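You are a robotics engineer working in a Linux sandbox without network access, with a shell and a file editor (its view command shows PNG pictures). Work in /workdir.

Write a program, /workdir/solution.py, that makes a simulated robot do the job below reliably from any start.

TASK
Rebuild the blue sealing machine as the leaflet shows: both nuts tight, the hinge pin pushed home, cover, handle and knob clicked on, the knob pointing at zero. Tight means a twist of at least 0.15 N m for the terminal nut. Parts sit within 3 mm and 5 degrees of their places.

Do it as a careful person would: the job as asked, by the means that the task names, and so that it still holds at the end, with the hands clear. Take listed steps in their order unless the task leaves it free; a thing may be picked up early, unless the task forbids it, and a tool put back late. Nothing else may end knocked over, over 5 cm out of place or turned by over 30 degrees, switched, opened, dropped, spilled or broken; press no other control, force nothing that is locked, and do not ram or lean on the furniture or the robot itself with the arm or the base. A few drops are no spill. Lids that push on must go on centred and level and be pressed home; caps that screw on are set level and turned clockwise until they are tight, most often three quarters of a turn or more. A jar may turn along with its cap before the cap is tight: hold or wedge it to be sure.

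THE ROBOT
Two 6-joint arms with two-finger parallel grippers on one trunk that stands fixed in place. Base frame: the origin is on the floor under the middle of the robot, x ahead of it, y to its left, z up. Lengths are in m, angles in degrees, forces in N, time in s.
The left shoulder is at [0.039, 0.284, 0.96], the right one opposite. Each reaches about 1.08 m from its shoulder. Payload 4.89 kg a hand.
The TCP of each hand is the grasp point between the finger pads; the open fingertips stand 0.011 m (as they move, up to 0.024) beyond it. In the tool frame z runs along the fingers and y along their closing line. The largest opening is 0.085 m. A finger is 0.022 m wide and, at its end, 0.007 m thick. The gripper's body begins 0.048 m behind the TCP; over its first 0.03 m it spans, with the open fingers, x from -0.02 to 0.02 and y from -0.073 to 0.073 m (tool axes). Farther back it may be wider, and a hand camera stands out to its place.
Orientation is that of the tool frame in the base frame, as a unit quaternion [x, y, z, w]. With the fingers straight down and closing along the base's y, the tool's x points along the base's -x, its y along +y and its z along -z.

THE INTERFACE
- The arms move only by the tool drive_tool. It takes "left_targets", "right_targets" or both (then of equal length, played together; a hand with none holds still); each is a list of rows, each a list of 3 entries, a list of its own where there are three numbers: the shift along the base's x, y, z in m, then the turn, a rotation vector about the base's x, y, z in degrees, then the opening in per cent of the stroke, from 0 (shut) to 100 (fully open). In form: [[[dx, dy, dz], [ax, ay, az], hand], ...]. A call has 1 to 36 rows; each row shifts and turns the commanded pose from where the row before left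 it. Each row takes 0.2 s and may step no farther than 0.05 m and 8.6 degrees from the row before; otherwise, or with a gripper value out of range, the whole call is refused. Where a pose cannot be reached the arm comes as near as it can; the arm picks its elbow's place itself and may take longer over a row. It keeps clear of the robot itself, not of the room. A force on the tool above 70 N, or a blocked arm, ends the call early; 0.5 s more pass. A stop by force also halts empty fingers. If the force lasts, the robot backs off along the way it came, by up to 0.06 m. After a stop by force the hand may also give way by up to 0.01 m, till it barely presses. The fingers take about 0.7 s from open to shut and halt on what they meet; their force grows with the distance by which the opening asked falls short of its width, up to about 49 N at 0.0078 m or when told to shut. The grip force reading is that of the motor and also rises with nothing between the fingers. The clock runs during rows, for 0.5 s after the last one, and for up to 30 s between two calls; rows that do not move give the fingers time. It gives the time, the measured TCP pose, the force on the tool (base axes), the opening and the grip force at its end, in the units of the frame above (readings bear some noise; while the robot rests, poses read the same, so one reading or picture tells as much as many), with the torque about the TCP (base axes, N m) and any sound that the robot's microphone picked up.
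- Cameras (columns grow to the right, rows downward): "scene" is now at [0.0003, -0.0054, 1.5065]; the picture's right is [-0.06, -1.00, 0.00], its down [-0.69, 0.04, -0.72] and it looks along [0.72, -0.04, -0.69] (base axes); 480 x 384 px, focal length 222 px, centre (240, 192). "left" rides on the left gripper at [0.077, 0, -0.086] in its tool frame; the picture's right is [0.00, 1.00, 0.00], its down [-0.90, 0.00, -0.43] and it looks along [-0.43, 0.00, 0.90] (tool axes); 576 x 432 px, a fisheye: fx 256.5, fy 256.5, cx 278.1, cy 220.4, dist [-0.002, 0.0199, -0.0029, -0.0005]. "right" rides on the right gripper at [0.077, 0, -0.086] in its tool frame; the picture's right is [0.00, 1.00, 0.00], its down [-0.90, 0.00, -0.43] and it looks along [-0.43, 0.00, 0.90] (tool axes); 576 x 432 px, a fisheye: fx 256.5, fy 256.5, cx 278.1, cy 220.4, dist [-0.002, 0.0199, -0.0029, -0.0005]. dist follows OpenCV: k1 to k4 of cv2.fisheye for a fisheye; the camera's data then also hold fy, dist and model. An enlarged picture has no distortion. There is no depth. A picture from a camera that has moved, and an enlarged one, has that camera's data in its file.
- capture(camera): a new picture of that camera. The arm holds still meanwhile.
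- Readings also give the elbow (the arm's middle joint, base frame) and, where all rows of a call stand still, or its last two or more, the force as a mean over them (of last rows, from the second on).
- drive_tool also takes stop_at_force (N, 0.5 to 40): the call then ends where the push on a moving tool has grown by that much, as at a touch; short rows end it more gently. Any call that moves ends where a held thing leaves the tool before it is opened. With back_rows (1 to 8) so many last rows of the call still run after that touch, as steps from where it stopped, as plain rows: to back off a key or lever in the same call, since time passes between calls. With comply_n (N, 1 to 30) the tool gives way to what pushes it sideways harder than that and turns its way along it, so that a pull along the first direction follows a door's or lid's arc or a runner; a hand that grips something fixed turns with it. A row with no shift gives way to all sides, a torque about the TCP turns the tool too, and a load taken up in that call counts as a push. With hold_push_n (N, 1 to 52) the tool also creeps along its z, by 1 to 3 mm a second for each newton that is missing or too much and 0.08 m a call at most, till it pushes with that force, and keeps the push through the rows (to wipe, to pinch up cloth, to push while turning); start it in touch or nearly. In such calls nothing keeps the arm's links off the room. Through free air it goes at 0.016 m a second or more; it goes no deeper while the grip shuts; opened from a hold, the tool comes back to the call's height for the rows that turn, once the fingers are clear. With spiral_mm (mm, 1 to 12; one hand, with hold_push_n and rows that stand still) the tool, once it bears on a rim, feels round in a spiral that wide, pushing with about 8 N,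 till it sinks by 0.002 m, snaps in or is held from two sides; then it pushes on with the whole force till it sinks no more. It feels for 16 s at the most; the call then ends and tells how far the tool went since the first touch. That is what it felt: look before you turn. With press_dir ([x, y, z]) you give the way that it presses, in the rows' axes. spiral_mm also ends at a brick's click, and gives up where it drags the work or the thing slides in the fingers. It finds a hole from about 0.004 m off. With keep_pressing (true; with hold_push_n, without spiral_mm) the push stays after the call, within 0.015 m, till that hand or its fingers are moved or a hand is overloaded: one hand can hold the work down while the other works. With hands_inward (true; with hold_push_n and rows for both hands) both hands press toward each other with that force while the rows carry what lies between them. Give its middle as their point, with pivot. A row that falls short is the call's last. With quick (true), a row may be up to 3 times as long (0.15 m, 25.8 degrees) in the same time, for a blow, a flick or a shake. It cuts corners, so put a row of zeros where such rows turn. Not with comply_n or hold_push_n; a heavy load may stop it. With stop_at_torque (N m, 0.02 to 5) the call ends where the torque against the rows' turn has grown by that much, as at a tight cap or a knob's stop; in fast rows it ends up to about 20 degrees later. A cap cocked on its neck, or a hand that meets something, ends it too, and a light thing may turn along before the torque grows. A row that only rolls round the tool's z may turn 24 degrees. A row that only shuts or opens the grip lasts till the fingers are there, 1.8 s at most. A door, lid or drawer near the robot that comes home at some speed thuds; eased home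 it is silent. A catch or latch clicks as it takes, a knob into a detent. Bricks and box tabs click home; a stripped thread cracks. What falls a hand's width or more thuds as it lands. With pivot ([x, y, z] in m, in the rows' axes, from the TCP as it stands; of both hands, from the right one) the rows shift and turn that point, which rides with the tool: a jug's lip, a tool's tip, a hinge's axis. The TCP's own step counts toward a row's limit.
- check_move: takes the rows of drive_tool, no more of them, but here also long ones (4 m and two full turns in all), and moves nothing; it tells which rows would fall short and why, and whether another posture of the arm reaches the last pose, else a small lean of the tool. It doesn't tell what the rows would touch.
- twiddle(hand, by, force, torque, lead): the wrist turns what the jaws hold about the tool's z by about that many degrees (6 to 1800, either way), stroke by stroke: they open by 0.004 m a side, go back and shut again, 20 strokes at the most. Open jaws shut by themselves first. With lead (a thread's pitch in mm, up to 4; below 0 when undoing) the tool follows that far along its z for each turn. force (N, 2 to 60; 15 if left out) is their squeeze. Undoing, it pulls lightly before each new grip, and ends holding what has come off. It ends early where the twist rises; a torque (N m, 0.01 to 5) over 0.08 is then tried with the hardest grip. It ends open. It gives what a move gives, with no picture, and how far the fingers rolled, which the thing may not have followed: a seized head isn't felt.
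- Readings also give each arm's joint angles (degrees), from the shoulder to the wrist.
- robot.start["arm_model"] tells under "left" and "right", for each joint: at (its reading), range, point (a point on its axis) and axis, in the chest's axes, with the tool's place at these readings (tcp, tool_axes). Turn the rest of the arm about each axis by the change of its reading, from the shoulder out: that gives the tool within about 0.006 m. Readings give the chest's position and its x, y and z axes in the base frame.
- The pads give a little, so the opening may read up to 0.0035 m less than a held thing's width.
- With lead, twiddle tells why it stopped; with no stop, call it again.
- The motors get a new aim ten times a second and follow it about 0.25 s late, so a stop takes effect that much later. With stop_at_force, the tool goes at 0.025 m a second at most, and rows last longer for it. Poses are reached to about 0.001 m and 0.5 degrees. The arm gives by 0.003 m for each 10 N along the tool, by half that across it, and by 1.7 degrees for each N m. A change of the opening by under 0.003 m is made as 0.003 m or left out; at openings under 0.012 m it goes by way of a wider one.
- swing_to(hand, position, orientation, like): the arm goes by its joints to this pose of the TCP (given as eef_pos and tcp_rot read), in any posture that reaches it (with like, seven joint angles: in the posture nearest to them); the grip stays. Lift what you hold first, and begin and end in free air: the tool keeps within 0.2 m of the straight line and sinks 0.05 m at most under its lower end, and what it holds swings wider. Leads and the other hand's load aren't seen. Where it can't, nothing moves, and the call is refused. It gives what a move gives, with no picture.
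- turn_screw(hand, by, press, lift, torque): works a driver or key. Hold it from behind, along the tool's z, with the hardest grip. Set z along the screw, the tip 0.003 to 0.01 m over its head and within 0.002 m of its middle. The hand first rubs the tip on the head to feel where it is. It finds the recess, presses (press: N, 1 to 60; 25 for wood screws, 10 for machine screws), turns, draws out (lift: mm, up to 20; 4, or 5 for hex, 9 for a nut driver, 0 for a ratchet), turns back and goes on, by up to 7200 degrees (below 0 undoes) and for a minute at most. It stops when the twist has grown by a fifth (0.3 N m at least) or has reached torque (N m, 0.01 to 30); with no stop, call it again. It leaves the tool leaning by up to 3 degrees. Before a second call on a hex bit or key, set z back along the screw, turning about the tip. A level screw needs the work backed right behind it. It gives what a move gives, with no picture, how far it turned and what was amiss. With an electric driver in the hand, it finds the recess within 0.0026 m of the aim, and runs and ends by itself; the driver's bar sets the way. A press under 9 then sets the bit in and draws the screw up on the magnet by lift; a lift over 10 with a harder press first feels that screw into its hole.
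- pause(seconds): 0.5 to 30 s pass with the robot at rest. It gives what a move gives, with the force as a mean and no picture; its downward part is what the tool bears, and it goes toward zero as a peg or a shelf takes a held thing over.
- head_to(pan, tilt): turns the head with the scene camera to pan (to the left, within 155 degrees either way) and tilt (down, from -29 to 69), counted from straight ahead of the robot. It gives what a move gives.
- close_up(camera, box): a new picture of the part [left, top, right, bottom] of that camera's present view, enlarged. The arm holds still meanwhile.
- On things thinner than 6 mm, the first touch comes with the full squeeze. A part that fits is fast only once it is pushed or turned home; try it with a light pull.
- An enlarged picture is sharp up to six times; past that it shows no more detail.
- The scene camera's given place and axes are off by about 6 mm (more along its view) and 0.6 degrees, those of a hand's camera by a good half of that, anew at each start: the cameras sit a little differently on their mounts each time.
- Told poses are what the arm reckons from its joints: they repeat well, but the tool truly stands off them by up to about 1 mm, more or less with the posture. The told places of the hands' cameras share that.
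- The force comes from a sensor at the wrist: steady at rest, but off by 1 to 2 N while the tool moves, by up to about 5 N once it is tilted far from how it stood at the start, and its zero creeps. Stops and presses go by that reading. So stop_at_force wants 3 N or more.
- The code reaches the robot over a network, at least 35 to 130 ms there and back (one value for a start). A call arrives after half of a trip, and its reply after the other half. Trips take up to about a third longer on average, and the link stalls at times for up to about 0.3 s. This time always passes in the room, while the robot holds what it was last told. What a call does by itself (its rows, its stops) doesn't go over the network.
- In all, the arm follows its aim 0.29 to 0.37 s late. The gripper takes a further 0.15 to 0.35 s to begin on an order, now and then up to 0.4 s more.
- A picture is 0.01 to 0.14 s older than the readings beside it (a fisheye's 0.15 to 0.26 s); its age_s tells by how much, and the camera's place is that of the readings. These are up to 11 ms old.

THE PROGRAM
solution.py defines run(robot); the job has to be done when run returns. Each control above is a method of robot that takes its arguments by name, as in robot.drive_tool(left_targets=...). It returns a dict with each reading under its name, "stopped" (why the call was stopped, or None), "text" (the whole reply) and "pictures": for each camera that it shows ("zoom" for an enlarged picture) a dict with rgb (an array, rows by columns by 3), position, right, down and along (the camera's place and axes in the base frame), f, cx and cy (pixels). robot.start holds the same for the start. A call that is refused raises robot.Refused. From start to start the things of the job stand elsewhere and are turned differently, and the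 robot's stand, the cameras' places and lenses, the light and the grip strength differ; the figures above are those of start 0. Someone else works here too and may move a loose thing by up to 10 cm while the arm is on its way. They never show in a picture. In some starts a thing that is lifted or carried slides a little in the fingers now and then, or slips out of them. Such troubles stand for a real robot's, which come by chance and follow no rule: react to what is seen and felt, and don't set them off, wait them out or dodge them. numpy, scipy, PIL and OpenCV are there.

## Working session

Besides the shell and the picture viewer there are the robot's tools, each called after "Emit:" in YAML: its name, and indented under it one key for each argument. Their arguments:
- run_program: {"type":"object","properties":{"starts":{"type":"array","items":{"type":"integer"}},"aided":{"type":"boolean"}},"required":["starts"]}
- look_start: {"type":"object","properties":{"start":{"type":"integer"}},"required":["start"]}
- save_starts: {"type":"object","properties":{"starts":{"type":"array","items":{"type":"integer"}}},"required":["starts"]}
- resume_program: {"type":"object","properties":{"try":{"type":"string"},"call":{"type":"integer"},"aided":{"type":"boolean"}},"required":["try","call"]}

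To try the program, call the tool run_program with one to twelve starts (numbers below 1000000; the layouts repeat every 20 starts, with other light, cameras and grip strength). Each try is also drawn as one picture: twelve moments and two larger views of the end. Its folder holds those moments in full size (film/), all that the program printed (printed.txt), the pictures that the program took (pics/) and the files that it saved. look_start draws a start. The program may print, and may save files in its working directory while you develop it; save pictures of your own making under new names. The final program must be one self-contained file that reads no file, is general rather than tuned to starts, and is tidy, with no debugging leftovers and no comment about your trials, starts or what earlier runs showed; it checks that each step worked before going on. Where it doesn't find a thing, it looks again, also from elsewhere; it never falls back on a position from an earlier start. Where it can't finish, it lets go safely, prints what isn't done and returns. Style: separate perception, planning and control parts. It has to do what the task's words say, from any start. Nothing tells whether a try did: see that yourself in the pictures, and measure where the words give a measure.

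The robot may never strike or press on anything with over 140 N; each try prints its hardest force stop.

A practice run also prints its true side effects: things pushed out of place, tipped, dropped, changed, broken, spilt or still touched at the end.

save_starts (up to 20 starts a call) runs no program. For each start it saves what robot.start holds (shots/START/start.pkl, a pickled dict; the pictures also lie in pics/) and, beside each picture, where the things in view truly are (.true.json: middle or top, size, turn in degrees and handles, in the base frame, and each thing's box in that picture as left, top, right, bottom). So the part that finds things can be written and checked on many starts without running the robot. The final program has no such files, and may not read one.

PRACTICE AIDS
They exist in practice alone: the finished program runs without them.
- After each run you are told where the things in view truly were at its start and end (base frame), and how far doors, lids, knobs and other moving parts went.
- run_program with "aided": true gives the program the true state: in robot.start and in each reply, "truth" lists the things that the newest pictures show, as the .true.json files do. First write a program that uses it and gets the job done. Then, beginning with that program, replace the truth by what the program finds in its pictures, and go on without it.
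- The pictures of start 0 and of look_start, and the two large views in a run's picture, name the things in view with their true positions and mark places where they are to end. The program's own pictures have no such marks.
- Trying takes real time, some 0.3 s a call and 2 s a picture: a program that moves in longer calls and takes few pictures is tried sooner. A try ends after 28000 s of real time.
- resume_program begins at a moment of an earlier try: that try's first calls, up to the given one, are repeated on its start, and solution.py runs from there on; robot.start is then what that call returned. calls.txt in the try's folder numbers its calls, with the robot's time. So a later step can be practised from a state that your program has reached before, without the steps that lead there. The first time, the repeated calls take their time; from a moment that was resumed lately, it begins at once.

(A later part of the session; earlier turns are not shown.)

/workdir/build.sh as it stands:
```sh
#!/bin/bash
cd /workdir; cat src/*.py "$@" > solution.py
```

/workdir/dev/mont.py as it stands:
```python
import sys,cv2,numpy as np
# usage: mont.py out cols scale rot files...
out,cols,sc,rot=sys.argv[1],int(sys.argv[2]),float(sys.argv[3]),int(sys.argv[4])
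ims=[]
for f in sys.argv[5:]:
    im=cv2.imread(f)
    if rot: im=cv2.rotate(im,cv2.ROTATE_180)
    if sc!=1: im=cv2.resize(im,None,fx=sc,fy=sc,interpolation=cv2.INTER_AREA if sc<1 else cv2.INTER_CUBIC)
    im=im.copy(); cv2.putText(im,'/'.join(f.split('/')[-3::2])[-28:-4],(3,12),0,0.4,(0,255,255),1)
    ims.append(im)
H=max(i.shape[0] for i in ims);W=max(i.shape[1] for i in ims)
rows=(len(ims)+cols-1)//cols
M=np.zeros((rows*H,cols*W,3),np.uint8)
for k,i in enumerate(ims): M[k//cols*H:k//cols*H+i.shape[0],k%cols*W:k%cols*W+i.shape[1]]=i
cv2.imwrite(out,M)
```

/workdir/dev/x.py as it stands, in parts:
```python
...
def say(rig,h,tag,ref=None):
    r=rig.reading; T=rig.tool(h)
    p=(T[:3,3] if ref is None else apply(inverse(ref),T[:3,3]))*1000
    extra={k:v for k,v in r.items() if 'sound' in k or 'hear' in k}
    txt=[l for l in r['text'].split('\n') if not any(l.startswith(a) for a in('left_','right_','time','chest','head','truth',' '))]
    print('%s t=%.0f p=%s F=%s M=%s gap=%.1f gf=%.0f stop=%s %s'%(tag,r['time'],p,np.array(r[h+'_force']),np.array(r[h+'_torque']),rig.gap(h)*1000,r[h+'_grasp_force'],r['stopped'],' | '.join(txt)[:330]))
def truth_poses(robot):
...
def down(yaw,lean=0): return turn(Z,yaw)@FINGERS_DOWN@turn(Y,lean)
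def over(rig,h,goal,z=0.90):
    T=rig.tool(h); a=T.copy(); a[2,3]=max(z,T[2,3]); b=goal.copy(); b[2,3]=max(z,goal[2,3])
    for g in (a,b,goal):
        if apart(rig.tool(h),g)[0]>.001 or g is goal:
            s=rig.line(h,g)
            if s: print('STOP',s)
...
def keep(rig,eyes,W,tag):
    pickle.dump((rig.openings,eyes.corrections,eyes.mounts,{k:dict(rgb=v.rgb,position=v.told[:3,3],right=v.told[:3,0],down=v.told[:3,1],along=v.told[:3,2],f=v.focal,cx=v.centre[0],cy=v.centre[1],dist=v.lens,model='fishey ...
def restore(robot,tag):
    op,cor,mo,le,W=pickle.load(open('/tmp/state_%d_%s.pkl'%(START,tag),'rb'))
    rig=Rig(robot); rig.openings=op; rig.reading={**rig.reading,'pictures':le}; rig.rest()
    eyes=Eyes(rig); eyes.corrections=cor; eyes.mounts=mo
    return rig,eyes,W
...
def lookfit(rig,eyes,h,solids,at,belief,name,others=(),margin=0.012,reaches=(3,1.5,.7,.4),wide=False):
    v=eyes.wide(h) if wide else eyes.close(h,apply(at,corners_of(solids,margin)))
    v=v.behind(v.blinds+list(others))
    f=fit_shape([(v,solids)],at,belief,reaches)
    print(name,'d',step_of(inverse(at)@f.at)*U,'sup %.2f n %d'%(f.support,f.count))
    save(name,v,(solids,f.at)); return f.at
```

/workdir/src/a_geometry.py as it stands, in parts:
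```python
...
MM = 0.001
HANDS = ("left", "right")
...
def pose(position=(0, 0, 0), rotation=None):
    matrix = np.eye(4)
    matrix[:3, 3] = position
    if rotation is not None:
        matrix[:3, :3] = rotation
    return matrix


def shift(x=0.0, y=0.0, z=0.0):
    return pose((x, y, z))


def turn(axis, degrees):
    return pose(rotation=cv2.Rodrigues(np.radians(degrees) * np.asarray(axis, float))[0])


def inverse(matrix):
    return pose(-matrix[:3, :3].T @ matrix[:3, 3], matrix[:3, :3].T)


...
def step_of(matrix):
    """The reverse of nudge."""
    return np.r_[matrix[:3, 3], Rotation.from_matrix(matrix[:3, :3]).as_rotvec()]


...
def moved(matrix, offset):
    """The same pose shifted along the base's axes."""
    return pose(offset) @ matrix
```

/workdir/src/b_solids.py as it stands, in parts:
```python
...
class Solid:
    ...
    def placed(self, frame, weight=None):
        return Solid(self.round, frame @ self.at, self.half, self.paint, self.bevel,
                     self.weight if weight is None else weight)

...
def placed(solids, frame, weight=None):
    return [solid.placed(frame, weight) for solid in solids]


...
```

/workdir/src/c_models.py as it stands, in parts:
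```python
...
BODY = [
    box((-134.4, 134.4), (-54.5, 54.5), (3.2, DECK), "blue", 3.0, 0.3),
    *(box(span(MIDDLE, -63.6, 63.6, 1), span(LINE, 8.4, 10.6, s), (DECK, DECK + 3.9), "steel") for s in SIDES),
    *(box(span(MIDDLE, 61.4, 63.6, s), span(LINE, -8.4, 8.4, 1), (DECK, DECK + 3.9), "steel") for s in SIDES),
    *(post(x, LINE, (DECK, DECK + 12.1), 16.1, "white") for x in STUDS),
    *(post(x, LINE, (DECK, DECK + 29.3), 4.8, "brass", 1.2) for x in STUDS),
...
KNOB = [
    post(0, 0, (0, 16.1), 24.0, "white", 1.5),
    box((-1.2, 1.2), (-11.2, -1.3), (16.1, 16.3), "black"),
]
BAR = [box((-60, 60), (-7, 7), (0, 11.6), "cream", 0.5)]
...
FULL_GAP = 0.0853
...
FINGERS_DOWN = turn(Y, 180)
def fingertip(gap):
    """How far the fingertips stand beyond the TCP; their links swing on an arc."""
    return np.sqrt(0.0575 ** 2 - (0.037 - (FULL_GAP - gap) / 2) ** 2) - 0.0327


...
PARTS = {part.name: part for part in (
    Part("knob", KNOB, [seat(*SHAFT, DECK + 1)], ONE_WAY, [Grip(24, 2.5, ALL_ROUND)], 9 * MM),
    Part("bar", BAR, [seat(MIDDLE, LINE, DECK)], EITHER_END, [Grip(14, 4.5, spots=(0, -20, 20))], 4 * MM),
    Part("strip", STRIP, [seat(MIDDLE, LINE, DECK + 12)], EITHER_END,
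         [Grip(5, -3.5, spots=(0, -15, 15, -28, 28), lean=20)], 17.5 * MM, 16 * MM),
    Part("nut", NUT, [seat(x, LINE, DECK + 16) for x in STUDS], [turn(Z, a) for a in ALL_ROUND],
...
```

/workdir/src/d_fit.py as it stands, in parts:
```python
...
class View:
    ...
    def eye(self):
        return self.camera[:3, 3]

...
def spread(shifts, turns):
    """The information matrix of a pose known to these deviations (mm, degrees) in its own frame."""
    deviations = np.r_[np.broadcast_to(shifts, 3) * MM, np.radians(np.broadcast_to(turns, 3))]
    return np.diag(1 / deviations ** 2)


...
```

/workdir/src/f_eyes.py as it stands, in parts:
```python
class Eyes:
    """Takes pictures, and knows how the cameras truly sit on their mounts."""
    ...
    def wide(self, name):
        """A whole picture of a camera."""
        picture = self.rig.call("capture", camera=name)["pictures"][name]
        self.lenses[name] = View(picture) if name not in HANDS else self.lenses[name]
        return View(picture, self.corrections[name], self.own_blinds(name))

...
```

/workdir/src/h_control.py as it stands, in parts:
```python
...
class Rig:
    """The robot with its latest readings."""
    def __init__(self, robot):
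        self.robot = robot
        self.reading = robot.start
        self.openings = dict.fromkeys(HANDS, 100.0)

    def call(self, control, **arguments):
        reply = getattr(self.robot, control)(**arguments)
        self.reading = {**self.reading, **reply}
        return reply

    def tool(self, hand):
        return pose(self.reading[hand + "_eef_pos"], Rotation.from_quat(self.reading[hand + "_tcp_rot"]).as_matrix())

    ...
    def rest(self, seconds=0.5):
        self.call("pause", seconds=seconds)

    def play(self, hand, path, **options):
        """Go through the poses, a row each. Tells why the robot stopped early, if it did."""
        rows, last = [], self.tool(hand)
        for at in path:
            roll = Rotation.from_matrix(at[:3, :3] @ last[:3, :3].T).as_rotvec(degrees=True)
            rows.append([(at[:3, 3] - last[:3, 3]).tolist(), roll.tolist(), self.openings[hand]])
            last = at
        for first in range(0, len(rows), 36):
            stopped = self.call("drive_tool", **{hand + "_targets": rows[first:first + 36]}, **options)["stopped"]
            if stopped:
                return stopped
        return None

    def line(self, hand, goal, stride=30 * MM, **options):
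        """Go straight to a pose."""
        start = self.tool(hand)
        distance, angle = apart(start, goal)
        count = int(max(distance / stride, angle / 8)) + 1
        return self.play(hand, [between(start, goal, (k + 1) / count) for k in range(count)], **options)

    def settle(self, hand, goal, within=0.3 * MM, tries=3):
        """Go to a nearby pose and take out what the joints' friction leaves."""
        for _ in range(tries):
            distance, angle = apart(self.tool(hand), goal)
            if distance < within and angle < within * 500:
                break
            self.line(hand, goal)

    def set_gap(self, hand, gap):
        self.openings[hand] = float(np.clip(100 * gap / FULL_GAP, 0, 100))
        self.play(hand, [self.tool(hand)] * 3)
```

View /tmp/m.png

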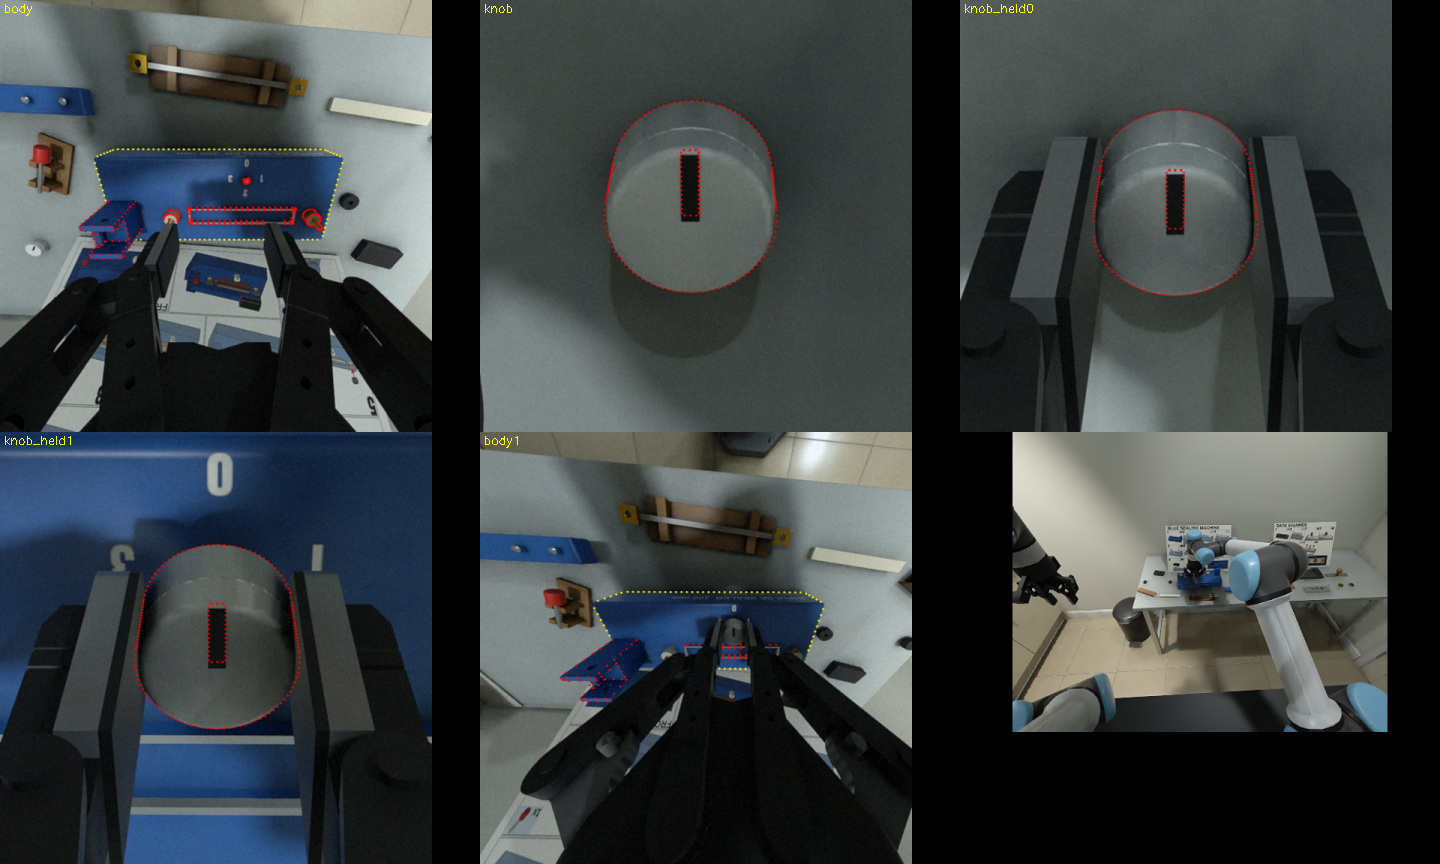

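```bash
cd /workdir; python - <<'E'
s=open('dev/x.py').read()
s=s.replace("('left_','right_','time','chest','head','truth',' ')","('left_','right_','time','chest','head','truth',' ','left joints','right joints','stopped in')").replace("r['stopped'],' | '","(r['stopped'] or '')[:60],' | '")
open('dev/x.py','w').write(s)
E
cat > dev/e8.py <<'E'
def run(robot):
    rig,eyes,W=restore(robot,'a'); h='right'; S=W['S']; inhand=W['inhand']
    keys=set(rig.reading)
    def kn(tag):
        r=rig.reading; print(tag,'z %.2f'%(step_of(inverse(S)@rig.tool(h)@inhand)[2]*1000),np.array(r[h+'_force']),r[h+'_torque'][2],{k:r[k] for k in r if k not in keys},[l for l in r['text'].split('\n') if 'lick' in l or 'ound' in l])
    for k in range(16):
        rig.play(h,[moved(rig.tool(h),-Z*0.001)]); kn('d%d'%k)
        if rig.reading[h+'_force'][2]>36: break
    for k in range(16):
        rig.play(h,[moved(rig.tool(h),Z*0.001)]); kn('u%d'%k)
        if rig.reading[h+'_force'][2]<-4: break
    for k in range(6):
        rig.play(h,[rig.tool(h)@turn(Z,2)]); kn('t%d'%k)
E
./build.sh dev/x.py dev/e8.py
```

```text
(no output)
```

Emit:
resume_program:
  try: "010_start0"
  call: 41
  aided: true

```text
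start 0: the program crashed; ended at 54 s after 1 calls; force stops 0; side effects: bs knob is still touched; picture: runs/011_start0/film.png
truly, at the start (base frame, m): sealing machine body middle [0.792, -0.039, 0.781], turned -85.0 degrees; insulating bar middle [0.679, 0.139, 0.736], turned -93.0 degrees; heating strip middle [0.66, -0.048, 0.748], turned -93.0 degrees; pressing arm middle [0.7, -0.304, 0.751], turned -88.0 degrees; hinge pin middle [0.777, -0.258, 0.755], turned -110.0 degrees; terminal nut middle [0.802, 0.303, 0.736], turned -9.0 degrees; terminal nut middle [0.795, 0.145, 0.736], turned 72.0 degrees; strip cover middle [0.715, 0.279, 0.738], turned -115.0 degrees; arm handle middle [0.886, 0.225, 0.737], turned 77.0 degrees; timer knob middle [0.914, -0.321, 0.738], turned -123.0 degrees; strip rest middle [0.66, -0.048, 0.738], turned -93.0 degrees; pin rest middle [0.777, -0.259, 0.743], turned -110.0 degrees
truly, at the end (base frame, m): sealing machine body middle [0.792, -0.039, 0.781], turned -85.0 degrees; insulating bar middle [0.679, 0.139, 0.736], turned -93.0 degrees; heating strip middle [0.66, -0.048, 0.748], turned -93.0 degrees; pressing arm middle [0.7, -0.304, 0.751], turned -88.0 degrees; hinge pin middle [0.777, -0.258, 0.755], turned -110.0 degrees; terminal nut middle [0.802, 0.303, 0.736], turned -9.0 degrees; terminal nut middle [0.795, 0.145, 0.736], turned 72.0 degrees; strip cover middle [0.715, 0.279, 0.738], turned -115.0 degrees; arm handle middle [0.886, 0.225, 0.737], turned 77.0 degrees; timer knob middle [0.759, -0.012, 0.796], turned -86.0 degrees; strip rest middle [0.66, -0.048, 0.738], turned -93.0 degrees; leaflet middle [0.988, -0.045, 0.863], turned -91.0 degrees; pin rest middle [0.777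, -0.259, 0.743], turned -110.0 degrees
Traceback (most recent call last):
  File "solution.py", line 789, in run
    rig,eyes,W=restore(robot,'a'); h='right'; S=W['S']; inhand=W['inhand']
               ~~~~~~~^^^^^^^^^^^
  File "solution.py", line 779, in restore
    eyes=Eyes(rig); eyes.corrections=cor; eyes.mounts=mo
  File "solution.py", line 623, in __init__
    self.mounts = {hand: inverse(rig.tool(hand)) @ self.lenses[hand].told for hand in HANDS}
                                                   ~~~~~~~~~~~^^^^^^
KeyError: 'left'
```

```bash
cd /workdir; python - <<'E'
s=open('dev/x.py').read()
s=s.replace("'pictures':le}; rig.rest()\n    eyes=Eyes(rig);","'pictures':le}\n    eyes=Eyes(rig); rig.rest();")
open('dev/x.py','w').write(s)
E
./build.sh dev/x.py dev/e8.py
```

```text
(no output)
```

Emit:
resume_program:
  try: "010_start0"
  call: 41
  aided: true

```text
start 0: the program ran to its end; ended at 89 s after 39 calls; force stops 0; side effects: bs knob is still touched; picture: runs/012_start0/film.png
truly, at the start (base frame, m): sealing machine body middle [0.792, -0.039, 0.781], turned -85.0 degrees; insulating bar middle [0.679, 0.139, 0.736], turned -93.0 degrees; heating strip middle [0.66, -0.048, 0.748], turned -93.0 degrees; pressing arm middle [0.7, -0.304, 0.751], turned -88.0 degrees; hinge pin middle [0.777, -0.258, 0.755], turned -110.0 degrees; terminal nut middle [0.802, 0.303, 0.736], turned -9.0 degrees; terminal nut middle [0.795, 0.145, 0.736], turned 72.0 degrees; strip cover middle [0.715, 0.279, 0.738], turned -115.0 degrees; arm handle middle [0.886, 0.225, 0.737], turned 77.0 degrees; timer knob middle [0.914, -0.321, 0.738], turned -123.0 degrees; strip rest middle [0.66, -0.048, 0.738], turned -93.0 degrees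; pin rest middle [0.777, -0.259, 0.743], turned -110.0 degrees
truly, at the end (base frame, m): sealing machine body middle [0.792, -0.039, 0.781], turned -85.0 degrees; insulating bar middle [0.679, 0.139, 0.736], turned -93.0 degrees; heating strip middle [0.66, -0.048, 0.748], turned -93.0 degrees; pressing arm middle [0.7, -0.304, 0.751], turned -88.0 degrees; hinge pin middle [0.777, -0.258, 0.755], turned -110.0 degrees; terminal nut middle [0.802, 0.303, 0.736], turned -9.0 degrees; terminal nut middle [0.795, 0.145, 0.736], turned 72.0 degrees; strip cover middle [0.715, 0.279, 0.738], turned -115.0 degrees; arm handle middle [0.886, 0.225, 0.737], turned 77.0 degrees; timer knob middle [0.759, -0.011, 0.797], turned -97.0 degrees; strip rest middle [0.66, -0.048, 0.738], turned -93.0 degrees; leaflet middle [0.988, -0.045, 0.863], turned -91.0 degrees; pin rest middle [0.777, -0.259, 0.743], turned -110.0 degrees
d0 z 8.49 [-0.1 -0.3  2.1] 0.03 {} []
d1 z 8.39 [-0.5 -0.8  4.6] 0.03 {} []
d2 z 8.29 [-0.7 -0.9  6.7] 0.03 {} []
d3 z 8.29 [-1.2 -1.   8.5] 0.04 {} []
d4 z 8.29 [-1.9 -1.4 10.3] 0.03 {} []
d5 z 8.19 [-2.  -1.8 12.3] 0.04 {} []
d6 z 8.19 [-2.7 -2.  14. ] 0.04 {} []
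d7 z 8.19 [-3.3 -2.1 15.9] 0.04 {} []
d8 z 8.09 [-3.5 -2.6 17.8] 0.04 {} []
d9 z 8.09 [-3.7 -2.3 18.1] 0.04 {} []
d10 z 0.29 [-4.2 -2.2  8.2] 0.0 {} []
d11 z 0.29 [-4.6 -3.  10. ] 0.0 {} []
d12 z 0.29 [-4.8 -2.7 10.1] 0.01 {} []
d13 z 0.19 [-5.5 -3.2 11.7] 0.01 {} []
d14 z 0.09 [-5.9 -3.5 14. ] 0.02 {} []
d15 z 0.09 [-6.5 -3.9 16. ] 0.0 {} []
u0 z 0.09 [-5.9 -3.5 13.8] 0.01 {} []
u1 z 0.09 [-5.3 -3.2 11.9] 0.01 {} []
u2 z 0.09 [-4.7 -3.1 10.1] 0.01 {} []
u3 z 0.09 [-4.1 -2.6  7.9] 0.01 {} []
u4 z 0.09 [-4.4 -2.7  8.6] 0.01 {} []
u5 z 0.29 [-3.7 -2.5  6.8] 0.01 {} []
u6 z 0.39 [-3.3 -2.3  4.7] 0.01 {} []
u7 z 0.49 [-2.7 -2.1  2.7] 0.01 {} []
u8 z 1.09 [-2.3 -1.9  2.1] 0.02 {} []
u9 z 1.19 [-2.4 -1.7  0.8] 0.02 {} []
u10 z 2.19 [-2.5 -1.6  0.5] 0.01 {} []
u11 z 4.79 [-0.3 -0.7  0.9] -0.01 {} []
u12 z 5.79 [ 0.3 -0.5  0.8] -0.01 {} []
u13 z 6.99 [-0.1 -0.5  0.8] -0.01 {} []
u14 z 7.79 [ 0.2 -0.3  0.7] 0.0 {} []
u15 z 8.59 [ 0.  -0.2  0.4] 0.0 {} []
t0 z 8.59 [ 0.1 -0.2 -0.2] -0.02 {} []
t1 z 8.59 [ 0.5  0.  -0.1] 0.01 {} []
t2 z 8.59 [ 0.6  0.2 -0.1] -0.01 {} []
t3 z 8.59 [ 0.6 -0.3 -0.4] 0.01 {} []
t4 z 8.59 [ 1.3 -0.4 -0.3] -0.02 {} []
t5 z 8.59 [ 0.6 -0.1 -0.1] 0.01 {} []
```

```bash
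cd /workdir; sed -i 's/for k in range(16):/for k in range(22):/' dev/e8.py; ./build.sh dev/x.py dev/e8.py; sed -n 1,3p runs/012_start0/calls.txt; sed -n 56,60p runs/012_start0/calls.txt
```

```text
1 3.1 s drive_tool
2 5.4 s drive_tool
3 6.7 s drive_tool
56 66.7 s drive_tool
57 67.6 s drive_tool
58 68.5 s drive_tool
59 69.4 s drive_tool
60 70.3 s drive_tool
```

Emit:
resume_program:
  try: "012_start0"
  call: 58
  aided: true

```text
start 0: the program ran to its end; ended at 106 s after 41 calls; force stops 0; side effects: bs base is still touched; bs knob is still touched; picture: runs/013_start0/film.png
truly, at the start (base frame, m): sealing machine body middle [0.792, -0.039, 0.781], turned -85.0 degrees; insulating bar middle [0.679, 0.139, 0.736], turned -93.0 degrees; heating strip middle [0.66, -0.048, 0.748], turned -93.0 degrees; pressing arm middle [0.7, -0.304, 0.751], turned -88.0 degrees; hinge pin middle [0.777, -0.258, 0.755], turned -110.0 degrees; terminal nut middle [0.802, 0.303, 0.736], turned -9.0 degrees; terminal nut middle [0.795, 0.145, 0.736], turned 72.0 degrees; strip cover middle [0.715, 0.279, 0.738], turned -115.0 degrees; arm handle middle [0.886, 0.225, 0.737], turned 77.0 degrees; timer knob middle [0.914, -0.321, 0.738], turned -123.0 degrees; strip rest middle [0.66, -0.048, 0.738], turned -93.0 degrees; pin rest middle [0.777, -0.259, 0.743], turned -110.0 degrees
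truly, at the end (base frame, m): sealing machine body middle [0.792, -0.039, 0.781], turned -85.0 degrees; insulating bar middle [0.679, 0.139, 0.736], turned -93.0 degrees; heating strip middle [0.66, -0.048, 0.748], turned -93.0 degrees; pressing arm middle [0.7, -0.304, 0.751], turned -88.0 degrees; hinge pin middle [0.777, -0.258, 0.755], turned -110.0 degrees; terminal nut middle [0.802, 0.303, 0.736], turned -9.0 degrees; terminal nut middle [0.795, 0.145, 0.736], turned 72.0 degrees; strip cover middle [0.715, 0.279, 0.738], turned -115.0 degrees; arm handle middle [0.886, 0.225, 0.737], turned 77.0 degrees; timer knob middle [0.758, -0.012, 0.787], turned -100.0 degrees; strip rest middle [0.66, -0.048, 0.738], turned -93.0 degrees; leaflet middle [0.988, -0.045, 0.863], turned -91.0 degrees; pin rest middle [0.777, -0.259, 0.743], turned -110.0 degrees
d0 z -0.12 [-7.  -4.1 17.8] 0.01 {} []
d1 z -1.11 [-7.6 -3.7 17.9] 0.02 {'heard': 'snap'} []
d2 z -1.11 [-7.6 -3.3 19.6] 0.05 {'heard': 'snap'} []
d3 z -1.11 [-8.4 -3.9 21.7] 0.05 {'heard': 'snap'} []
d4 z -1.12 [-8.6 -4.2 23.7] 0.05 {'heard': 'snap'} []
d5 z -1.12 [-9.5 -4.4 25.5] 0.05 {'heard': 'snap'} []
d6 z -1.11 [-9.9 -4.9 27.4] 0.04 {'heard': 'snap'} []
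d7 z -1.62 [-9.5 -4.9 28.2] 0.03 {'heard': 'snap'} []
d8 z -2.22 [-7.6 -4.7 29.3] 0.03 {'heard': 'snap'} []
d9 z -2.82 [-7.3 -4.6 29.2] 0.03 {'heard': 'snap'} []
d10 z -2.92 [-7.9 -4.7 30.4] 0.03 {'heard': 'snap'} []
d11 z -2.92 [-8.4 -5.  32.6] 0.01 {'heard': 'snap'} []
d12 z -2.92 [-8.9 -5.1 34.3] -0.02 {'heard': 'snap'} []
d13 z -3.02 [-9.3 -5.3 36.4] -0.02 {'heard': 'snap'} []
u0 z -3.02 [-8.6 -4.8 34.5] -0.02 {'heard': 'snap'} []
u1 z -3.02 [-8.2 -4.7 32.6] -0.01 {'heard': 'snap'} []
u2 z -3.02 [-7.5 -4.3 30.6] -0.01 {'heard': 'snap'} []
u3 z -3.02 [-7.  -4.  28.9] 0.0 {'heard': 'snap'} []
u4 z -3.02 [-6.6 -3.8 26.8] 0.02 {'heard': 'snap'} []
u5 z -3.02 [-6.1 -3.3 25.2] 0.01 {'heard': 'snap'} []
u6 z -3.02 [-5.5 -3.3 23.2] 0.03 {'heard': 'snap'} []
u7 z -3.02 [-4.7 -2.8 21.2] 0.03 {'heard': 'snap'} []
u8 z -3.02 [-4.2 -2.4 19.3] 0.02 {'heard': 'snap'} []
u9 z -3.02 [-3.7 -2.5 17.5] 0.03 {'heard': 'snap'} []
u10 z -3.02 [-3.6 -2.  15.5] 0.03 {'heard': 'snap'} []
u11 z -3.02 [-2.8 -1.7 13.7] 0.03 {'heard': 'snap'} []
u12 z -3.02 [-2.3 -1.5 11.8] 0.04 {'heard': 'snap'} []
u13 z -3.02 [-1.7 -1.3 10. ] 0.05 {'heard': 'snap'} []
u14 z -3.02 [-1.1 -1.2  7.8] 0.04 {'heard': 'snap'} []
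u15 z -3.02 [-0.7 -0.8  6. ] 0.03 {'heard': 'snap'} []
u16 z -3.02 [-0.2 -0.7  4.2] 0.04 {'heard': 'snap'} []
u17 z -3.02 [ 0.4 -0.2  1.7] 0.02 {'heard': 'snap'} []
u18 z -3.02 [ 0.9  0.1 -1.7] 0.03 {'heard': 'snap'} []
u19 z -3.02 [ 0.6  0.  -4.6] 0.02 {'heard': 'snap'} []
t0 z -3.01 [ 0.8 -0.4 -6. ] 0.05 {'heard': 'snap'} []
t1 z -3.01 [ 0.4 -0.2 -5.4] 0.07 {'heard': 'snap'} []
t2 z -3.01 [ 0.9  0.2 -5.1] 0.07 {'heard': 'snap'} []
t3 z -3.01 [ 1.1 -0.1 -5.1] 0.07 {'heard': 'snap'} []
t4 z -2.91 [ 0.5  0.6 -6.3] 0.1 {'heard': 'snap'} []
t5 z -3.01 [ 0.7  0.2 -5.6] 0.09 {'heard': 'snap'} []
```

```bash
cd /workdir
python - <<'E'
s=open('/workdir/src/h_control.py').read()
s=s.replace('''        self.reading = {**self.reading, **reply}
        return reply
''','''        self.reading = {**self.reading, **reply}
        if reply.get("heard"):
            self.sounds.append(str(reply["heard"]))
        return reply
''').replace('''        self.openings = dict.fromkeys(HANDS, 100.0)
''','''        self.openings = dict.fromkeys(HANDS, 100.0)
        self.zeros = dict.fromkeys(HANDS, np.zeros(3))
        self.sounds = []
''').replace('''    def play(self''','''    def tare(self, hand):
        """Take the force that the resting tool feels now as none, and forget what was heard."""
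        self.rest()
        self.zeros[hand] = np.array(self.reading[hand + "_mean force"])
        self.sounds = []

    def force(self, hand):
        return np.array(self.reading[hand + "_force"]) - self.zeros[hand]

    def snapped(self):
        return any("snap" in sound for sound in self.sounds)

    def play(self''')
s=s.rstrip()+'''

    def press(self, hand, way, force, travel):
        """Push along a way in small steps, yielding to the sides, until the force, the travel or a snap is reached."""
        start = self.tool(hand)[:3, 3]
        for _ in range(60):
            felt = self.force(hand)
            push, gone = -felt @ way, (self.tool(hand)[:3, 3] - start) @ way
            if self.snapped() or push > force - 1 or gone > travel:
                break
            aside = felt + push * way
            step = way * np.clip((force - push) * 0.4, 0.5, 2.0) + np.clip(aside * 0.2, -1, 1)
            self.play(hand, [moved(self.tool(hand), step * MM)])
            TRACE(self, hand)


'''
open('/workdir/src/h_control.py','w').write(s)
E
cat >> dev/x.py <<'E'
REF=[np.eye(4),np.eye(4)]
def TRACE(rig,h): print('    ',step_of(inverse(REF[0])@rig.tool(h)@REF[1])*U,rig.force(h),np.array(rig.reading[h+'_torque']),rig.sounds)
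def fetch(rig,eyes,W,h,key,part,yaw,floor,width,spot=(0,0),squeeze=0.0,others=(),up=0.04):
    P=W[key]; G=lambda P:P@shift(spot[0]*MM,spot[1]*MM,floor*MM+fingertip(width*MM))@down(yaw)
    print('== fetch',key,'cam side',G(P)[:3,0])
    rig.set_gap(h,min(FULL_GAP,width*MM+0.025))
    over(rig,h,moved(G(P),Z*up)); rig.rest()
    P=lookfit(rig,eyes,h,part.solids,P,spread((3,3,2),(.2,.2,2)),key+'_0',others)
    g=G(P); rig.line(h,moved(g,Z*0.012)); s=rig.line(h,g,stop_at_force=5); rig.settle(h,g); say(rig,h,'at',P)
    rig.set_gap(h,squeeze); say(rig,h,'shut',P); inhand=inverse(rig.tool(h))@P
    rig.line(h,moved(rig.tool(h),Z*0.03)); rig.rest(); say(rig,h,'lifted',P)
    P=lookfit(rig,eyes,h,part.solids,rig.tool(h)@inhand,spread(1,1),key+'_1')
    return inverse(rig.tool(h))@P
def hover(rig,eyes,W,h,key,part,inhand,seat_,entry,way=-Z):
    B=W['body']; G=lambda d:B@pose(-way*d)@seat_@inverse(inhand)
    over(rig,h,G(entry+0.008),0.89); rig.rest()
    P=lookfit(rig,eyes,h,part.solids,rig.tool(h)@inhand,spread(1,1),key+'_2',margin=0.025)
    inhand=inverse(rig.tool(h))@P
    B=lookfit(rig,eyes,h,BODY,B,spread(1,.15),key+'_3',placed(part.solids,P)+W.get('on',[]),margin=0)
    REF[:]=[B@seat_,inhand]
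    rig.line(h,G(entry+0.004)); rig.settle(h,G(entry+0.003)); rig.tare(h); TRACE(rig,h)
    return G
def release(rig,h,width,more=0.008):
    rig.set_gap(h,width*MM+more); say(rig,h,'open'); rig.line(h,moved(rig.tool(h),Z*0.05)); rig.rest()
E
cat > dev/e9.py <<'E'
def run(robot):
    rig,eyes,W=restore(robot,'a'); h='right'
    release(rig,h,24); over(rig,h,shift(0.45,-0.40,1.0)@FINGERS_DOWN)
    B=W['body']; W['on']=placed(KNOB,W['S'])
    h='left'; part=PARTS['bar']
    inhand=fetch(rig,eyes,W,h,'bar',part,180,5.0,14)
    G=hover(rig,eyes,W,h,'bar',part,inhand,part.seats[0],0.004)
    rig.line(h,G(-0.002),stride=.002,stop_at_force=4); say(rig,h,'touch'); TRACE(rig,h)
    rig.press(h,-Z,15,0.005)
    release(rig,h,14)
    lookfit(rig,eyes,h,BAR,REF[0],spread(1,1),'bar_4'); W['on']+=placed(BAR,REF[0])
    part=PARTS['strip']
    inhand=fetch(rig,eyes,W,h,'strip',part,180,-3.5,5)
    G=hover(rig,eyes,W,h,'strip',part,inhand,part.seats[0],0.0175)
    rig.line(h,G(-0.002),stride=.002,stop_at_force=3); say(rig,h,'touch'); TRACE(rig,h)
    keep(rig,eyes,W,'b')
    eyes.wide(h)
E
./build.sh dev/x.py dev/e9.py; tail -1 runs/013_start0/calls.txt
```

```text
99 106.0 s drive_tool
```

Emit:
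resume_program:
  try: "013_start0"
  call: 92
  aided: true

```text
start 0: the program crashed; ended at 175 s after 66 calls; force stops 0; side effects: bs strip is still touched; picture: runs/014_start0/film.png
truly, at the start (base frame, m): sealing machine body middle [0.792, -0.039, 0.781], turned -85.0 degrees; insulating bar middle [0.679, 0.139, 0.736], turned -93.0 degrees; heating strip middle [0.66, -0.048, 0.748], turned -93.0 degrees; pressing arm middle [0.7, -0.304, 0.751], turned -88.0 degrees; hinge pin middle [0.777, -0.258, 0.755], turned -110.0 degrees; terminal nut middle [0.802, 0.303, 0.736], turned -9.0 degrees; terminal nut middle [0.795, 0.145, 0.736], turned 72.0 degrees; strip cover middle [0.715, 0.279, 0.738], turned -115.0 degrees; arm handle middle [0.886, 0.225, 0.737], turned 77.0 degrees; timer knob middle [0.914, -0.321, 0.738], turned -123.0 degrees; strip rest middle [0.66, -0.048, 0.738], turned -93.0 degrees; pin rest middle [0.777, -0.259, 0.743], turned -110.0 degrees
truly, at the end (base frame, m): sealing machine body middle [0.792, -0.039, 0.781], turned -85.0 degrees; insulating bar middle [0.806, -0.013, 0.787], turned -86.0 degrees; heating strip middle [0.804, -0.014, 0.811], turned -85.0 degrees; pressing arm middle [0.7, -0.304, 0.751], turned -88.0 degrees; hinge pin middle [0.777, -0.258, 0.755], turned -110.0 degrees; terminal nut middle [0.802, 0.303, 0.736], turned -9.0 degrees; terminal nut middle [0.795, 0.145, 0.736], turned 72.0 degrees; strip cover middle [0.715, 0.279, 0.738], turned -115.0 degrees; arm handle middle [0.886, 0.225, 0.737], turned 77.0 degrees; timer knob middle [0.758, -0.012, 0.787], turned -87.0 degrees; strip rest middle [0.66, -0.048, 0.738], turned -93.0 degrees; leaflet middle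 [0.988, -0.045, 0.863], turned -91.0 degrees; pin rest middle [0.777, -0.259, 0.743], turned -110.0 degrees; year block middle [0.735, -0.487, 0.753], turned -89.0 degrees; month block middle [0.736, -0.542, 0.753], turned -89.0 degrees; day block middle [0.736, -0.597, 0.753], turned -89.0 degrees
] [-0.32 -0.12  0.03] []
     [ 0.59  0.23  3.07 -0.04 -0.91 -0.12] [ 0.5  -0.86  8.07] [-0.38 -0.16  0.03] []
     [ 0.65  0.28  3.07 -0.12 -0.83 -0.12] [-2.9   2.04 12.77] [-0.24 -0.08  0.  ] []
     [ 0.61  0.33  3.07 -0.03 -0.75 -0.12] [ 0.5  -1.06 14.57] [-0.07  0.03  0.05] []
open t=145 p=[805.9 -11.7 810.6] F=[-0.3  0.4 -0.2] M=[-0.05 -0.04  0.02] gap=21.8 gf=0 stop= 
bar_4 d [-0.15  0.44  1.46  0.01 -0.08 -0.16] sup 0.86 n 148
== fetch strip cam side [-0.05 -1.   -0.  ]
strip_0 d [-1.05 -0.04 -0.45  0.   -0.01  0.24] sup 0.82 n 284
at t=159 p=[-0.2   1.18 21.25] F=[-0.9  0.3 -0.3] M=[-0.05 -0.15  0.01] gap=29.6 gf=0 stop= 
shut t=161 p=[-0.2   1.18 21.15] F=[-0.5  0.4 -0.3] M=[-0.06 -0.09  0.  ] gap=4.8 gf=46 stop= 
lifted t=163 p=[ 0.23  0.6  51.95] F=[-0.4  0.4 -0.7] M=[-0.07 -0.09 -0.02] gap=4.8 gf=46 stop= 
strip_1 d [0.09 1.11 0.07 0.03 0.19 0.31] sup 0.77 n 147
strip_2 d [ 0.02  0.01 -0.22 -0.01  0.37  0.16] sup 0.78 n 132
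strip_3 d [-0.16 -0.09 -0.02  0.01  0.01 -0.  ] sup 0.69 n 136
     [ 0.42 -0.75 20.51 -0.37 -0.07  0.12] [ 0.39 -0.02 -0.17] [-0.07 -0.02  0.01] []
touch t=175 p=[804.9 -11.8 829.9] F=[-0.6  0.3  0.6] M=[-0.05 -0.07  0.01] gap=4.8 gf=46 stop=stopped in row 4 (left hand): the force on the tool changed  
     [ 0.21 -0.58 19.3  -0.2   0.25  0.28] [-0.21 -0.12  1.03] [-0.05 -0.07  0.01] []
Traceback (most recent call last):
  File "solution.py", line 856, in run
    keep(rig,eyes,W,'b')
    ~~~~^^^^^^^^^^^^^^^^
  File "solution.py", line 804, in keep
    pickle.dump((rig.openings,eyes.corrections,eyes.mounts,{k:dict(rgb=v.rgb,position=v.told[:3,3],right=v.told[:3,0],down=v.told[:3,1],along=v.told[:3,2],f=v.focal,cx=v.centre[0],cy=v.centre[1],dist=v.lens,model='fisheye' if v.lens is not None else None) for k,v in eyes.lenses.items()},W),open('/tmp/state_%d_%s.pkl'%(START,tag),'wb'))
    ~~~~~~~~~~~^^^^^^^^^^^^^^^^^^^^^^^^^^^^^^^^^^^^^^^^^^^^^^^^^^^^^^^^^^^^^^^^^^^^^^^^^^^^^^^^^^^^^^^^^^^^^^^^^^^^^^^^^^^^^^^^^^^^^^^^^^^^^^^^^^^^^^^^^^^^^^^^^^^^^^^^^^^^^^^^^^^^^^^^^^^^^^^^^^^^^^^^^^^^^^^^^^^^^^^^^^^^^^^^^^^^^^^^^^^^^^^^^^^^^^^^^^^^^^^^^^^^^^^^^^^^^^^^^^^^^^^^^^^^^^^^^^^^^^^^^^^^^^^^^^^^^^^^^^^^^^^^^^^^^^^^^^^^^^^^^^
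_pickle.PicklingError: Can't pickle <class '<run_path>.Solid'>: import of module '<run_path>' failed
```

```bash
cd /workdir/runs/014_start0; head -26 printed.txt | cut -c1-170; python ../../dev/mont.py /tmp/m.png 4 0.7 0 bar_0.png bar_2.png bar_3.png bar_4.png strip_0.png strip_1.png strip_2.png strip_3.png
```

```text
open t=102 p=[760.1 -12.6 802.9] F=[ 0.1 -1.1  0.3] M=[0.15 0.02 0.  ] gap=31.6 gf=0 stop= 
== fetch bar cam side [-0.05 -1.   -0.  ]
bar_0 d [-0.94  0.53 -0.15 -0.    0.05 -0.33] sup 0.91 n 148
at t=121 p=[-0.02  0.02 29.95] F=[-0.2  0.2  0. ] M=[-0.01 -0.04  0.01] gap=39.1 gf=0 stop= 
shut t=123 p=[ 0.09 -0.07 29.95] F=[-0.6  0.3  0.1] M=[-0.05 -0.11  0.02] gap=13.9 gf=50 stop= 
lifted t=125 p=[-0.13 -0.18 59.55] F=[-0.5  0.2 -0.7] M=[-0.03 -0.09 -0.01] gap=13.9 gf=49 stop= 
bar_1 d [-0.09 -0.06 -0.07  0.13  0.01 -0.09] sup 0.73 n 134
bar_2 d [ 0.23 -0.15 -0.26  0.08  0.32 -0.07] sup 0.69 n 99
bar_3 d [-0.23  0.06  0.05  0.01 -0.01 -0.  ] sup 0.55 n 171
     [ 0.01  0.08  6.66  0.24  0.13 -0.12] [ 0.   -0.06  0.07] [-0.04 -0.12  0.01] []
touch t=138 p=[806.2 -11.8 811.7] F=[-1.3  0.3  0.5] M=[-0.09 -0.12  0.01] gap=13.9 gf=48 stop=stopped in row 5 (left hand): the force on the tool changed  
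     [ 0.36  0.35  4.07 -0.18 -0.26 -0.12] [-0.5   0.04  0.87] [-0.09 -0.12  0.01] []
     [ 0.47  0.31  3.77 -0.27 -0.66 -0.12] [-0.4   0.74  3.47] [-0.22 -0.14  0.03] []
     [ 0.56  0.3   3.57 -0.28 -0.82 -0.2 ] [-1.    1.34  5.67] [-0.32 -0.12  0.03] []
     [ 0.59  0.23  3.07 -0.04 -0.91 -0.12] [ 0.5  -0.86  8.07] [-0.38 -0.16  0.03] []
     [ 0.65  0.28  3.07 -0.12 -0.83 -0.12] [-2.9   2.04 12.77] [-0.24 -0.08  0.  ] []
     [ 0.61  0.33  3.07 -0.03 -0.75 -0.12] [ 0.5  -1.06 14.57] [-0.07  0.03  0.05] []
open t=145 p=[805.9 -11.7 810.6] F=[-0.3  0.4 -0.2] M=[-0.05 -0.04  0.02] gap=21.8 gf=0 stop= 
bar_4 d [-0.15  0.44  1.46  0.01 -0.08 -0.16] sup 0.86 n 148
== fetch strip cam side [-0.05 -1.   -0.  ]
strip_0 d [-1.05 -0.04 -0.45  0.   -0.01  0.24] sup 0.82 n 284
at t=159 p=[-0.2   1.18 21.25] F=[-0.9  0.3 -0.3] M=[-0.05 -0.15  0.01] gap=29.6 gf=0 stop= 
shut t=161 p=[-0.2   1.18 21.15] F=[-0.5  0.4 -0.3] M=[-0.06 -0.09  0.  ] gap=4.8 gf=46 stop= 
lifted t=163 p=[ 0.23  0.6  51.95] F=[-0.4  0.4 -0.7] M=[-0.07 -0.09 -0.02] gap=4.8 gf=46 stop= 
strip_1 d [0.09 1.11 0.07 0.03 0.19 0.31] sup 0.77 n 147
strip_2 d [ 0.02  0.01 -0.22 -0.01  0.37  0.16] sup 0.78 n 132
```

View /tmp/m.png

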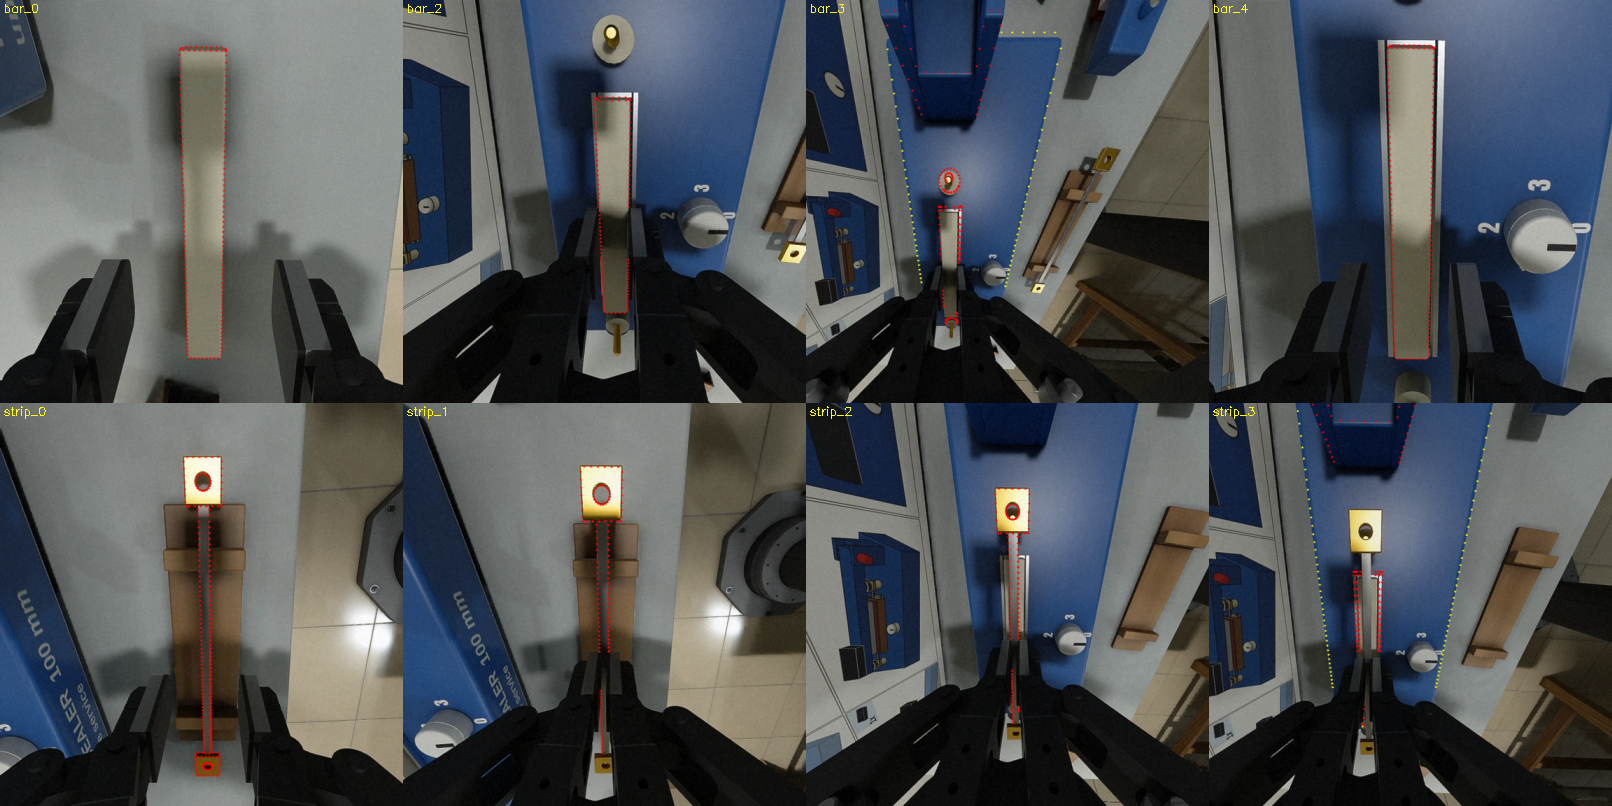

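```bash
cd /workdir
sed -i "s/if v.lens is not None else None) for k,v in eyes.lenses.items()},W)/if v.lens is not None else None) for k,v in eyes.lenses.items()},{k:v for k,v in W.items() if k!='on'})/" dev/x.py
cat > dev/e10.py <<'E'
def run(robot):
    rig=Rig(robot); rng=np.random.default_rng(1)
    rig.line('right',shift(0.45,-0.40,1.1)@FINGERS_DOWN)
    h='left'; G=shift(0.80,0.0,0.93)@down(90); rig.line(h,G)
    def rows(*steps,**kw): rig.call('drive_tool',left_targets=[[list(np.array(s[:3],float)*MM),list(map(float,s[3:])) if len(s)>3 else [0,0,0],100] for s in steps],**kw)
    def err(): return np.r_[(rig.tool(h)[:3,3]-G[:3,3])*1000,Rotation.from_matrix(rig.tool(h)[:3,:3]@G[:3,:3].T).as_rotvec(degrees=True)]
    print('arrive',err())
    for ax in range(3):
        out=[]
        for sg in (1,-1):
            for k in range(10):
                rows(np.eye(3)[ax]*0.25*sg); out.append(err()[ax])
        print('axis',ax,np.array(out))
    print('now',err())
    for name,amp in (('none',[]),('dither',[2,-1.5,1.1,-.8,.5,-.3]),('dither2',[2,2,-1.4,-1.4,.9,.9,-.5,-.5,.25,.25])):
        E=[]
        for k in range(8):
            d=rng.normal(size=3)*3; rows(d)
            pts=[d]+[a*np.array([1,1,1.]) for a in amp]+[np.zeros(3)]
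            rows(*np.diff(pts,axis=0)); E.append(err())
        print(name,'mean',np.mean(E,0),'sd',np.std(E,0))
    E=[]
    for k in range(8):
        d=rng.normal(size=3)*3; rows(d)
        pts=[d,[2,2,3],[2,2,3],[1,1,1.5],[0,0,0]]
        rows(*np.diff(pts,axis=0)); E.append(err())
    print('same way','mean',np.mean(E,0),'sd',np.std(E,0))
    for k in range(6): rows([0,0,-2]); print('down',err())
E
./build.sh dev/x.py dev/e10.py
```

```text
(no output)
```

Emit:
run_program:
  starts: [0]
  aided: true

```text
start 0: the program ran to its end; ended at 154 s after 132 calls; force stops 0; side effects: none; picture: runs/015_start0/film.png
truly, at the start (base frame, m): sealing machine body middle [0.792, -0.039, 0.781], turned -85.0 degrees; insulating bar middle [0.679, 0.139, 0.736], turned -93.0 degrees; heating strip middle [0.66, -0.048, 0.748], turned -93.0 degrees; pressing arm middle [0.7, -0.304, 0.751], turned -88.0 degrees; hinge pin middle [0.777, -0.258, 0.755], turned -110.0 degrees; terminal nut middle [0.802, 0.303, 0.736], turned -9.0 degrees; terminal nut middle [0.795, 0.145, 0.736], turned 72.0 degrees; strip cover middle [0.715, 0.279, 0.738], turned -115.0 degrees; arm handle middle [0.886, 0.225, 0.737], turned 77.0 degrees; timer knob middle [0.914, -0.321, 0.738], turned -123.0 degrees; strip rest middle [0.66, -0.048, 0.738], turned -93.0 degrees; pin rest middle [0.777, -0.259, 0.743], turned -110.0 degrees
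truly, at the end (base frame, m): sealing machine body middle [0.792, -0.039, 0.781], turned -85.0 degrees; insulating bar middle [0.679, 0.139, 0.736], turned -93.0 degrees; heating strip middle [0.66, -0.048, 0.748], turned -93.0 degrees; pressing arm middle [0.7, -0.304, 0.751], turned -88.0 degrees; hinge pin middle [0.777, -0.258, 0.755], turned -110.0 degrees; terminal nut middle [0.802, 0.303, 0.736], turned -9.0 degrees; terminal nut middle [0.795, 0.145, 0.736], turned 72.0 degrees; strip cover middle [0.715, 0.279, 0.738], turned -115.0 degrees; arm handle middle [0.886, 0.225, 0.737], turned 77.0 degrees; timer knob middle [0.914, -0.321, 0.738], turned -123.0 degrees; leaflet middle [0.988, -0.045, 0.863], turned -91.0 degrees; strip rest middle [0.66, -0.048, 0.738], turned -93.0 degrees; pin rest middle [0.777, -0.259, 0.743], turned -110.0 degrees
arrive [-0.6   0.2  -0.8   0.08  0.24 -0.08]
axis 0 [-0.3 -0.3  0.5  0.4  0.4  0.4  1.5  1.5  1.5  1.5  1.5  1.5  1.5  1.5  0.5  0.5  0.5  0.5  0.5 -0.6]
axis 1 [0.2 0.3 0.3 1.2 1.1 1.1 1.1 1.1 2.2 2.2 2.2 2.2 2.2 1.  1.  1.  1.  1.  0.1 0.2]
axis 2 [-0.1 -0.1 -0.1  0.9  0.9  0.9  0.9  0.9  2.   1.9  1.9  1.9  0.7  0.8  0.8  0.8  0.8 -0.1 -0.1 -0.1]
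now [-0.5   0.1  -0.1   0.08  0.24 -0.16]
none mean [-0.48 -0.03  0.01  0.07  0.23 -0.16] sd [0.18 0.08 0.27 0.03 0.03 0.  ]
dither mean [-0.36  0.09 -0.33  0.07  0.23 -0.16] sd [0.29 0.26 0.26 0.03 0.03 0.  ]
dither2 mean [ 0.47  0.49  0.41  0.08  0.24 -0.16] sd [0.44 0.31 0.2  0.   0.   0.  ]
same way mean [ 0.46  0.98  0.62  0.08  0.24 -0.16] sd [0.22 0.19 0.32 0.   0.   0.  ]
down [ 1.    1.   -1.8   0.08  0.24 -0.16]
down [ 1.1   1.2  -3.6   0.08  0.24 -0.16]
down [ 0.9   1.1  -5.8   0.08  0.24 -0.16]
down [ 0.9   0.9  -7.9   0.08  0.24 -0.16]
down [ 1.    0.9  -9.3   0.08  0.24 -0.16]
down [  0.9    0.9  -11.5    0.08   0.24  -0.16]
```

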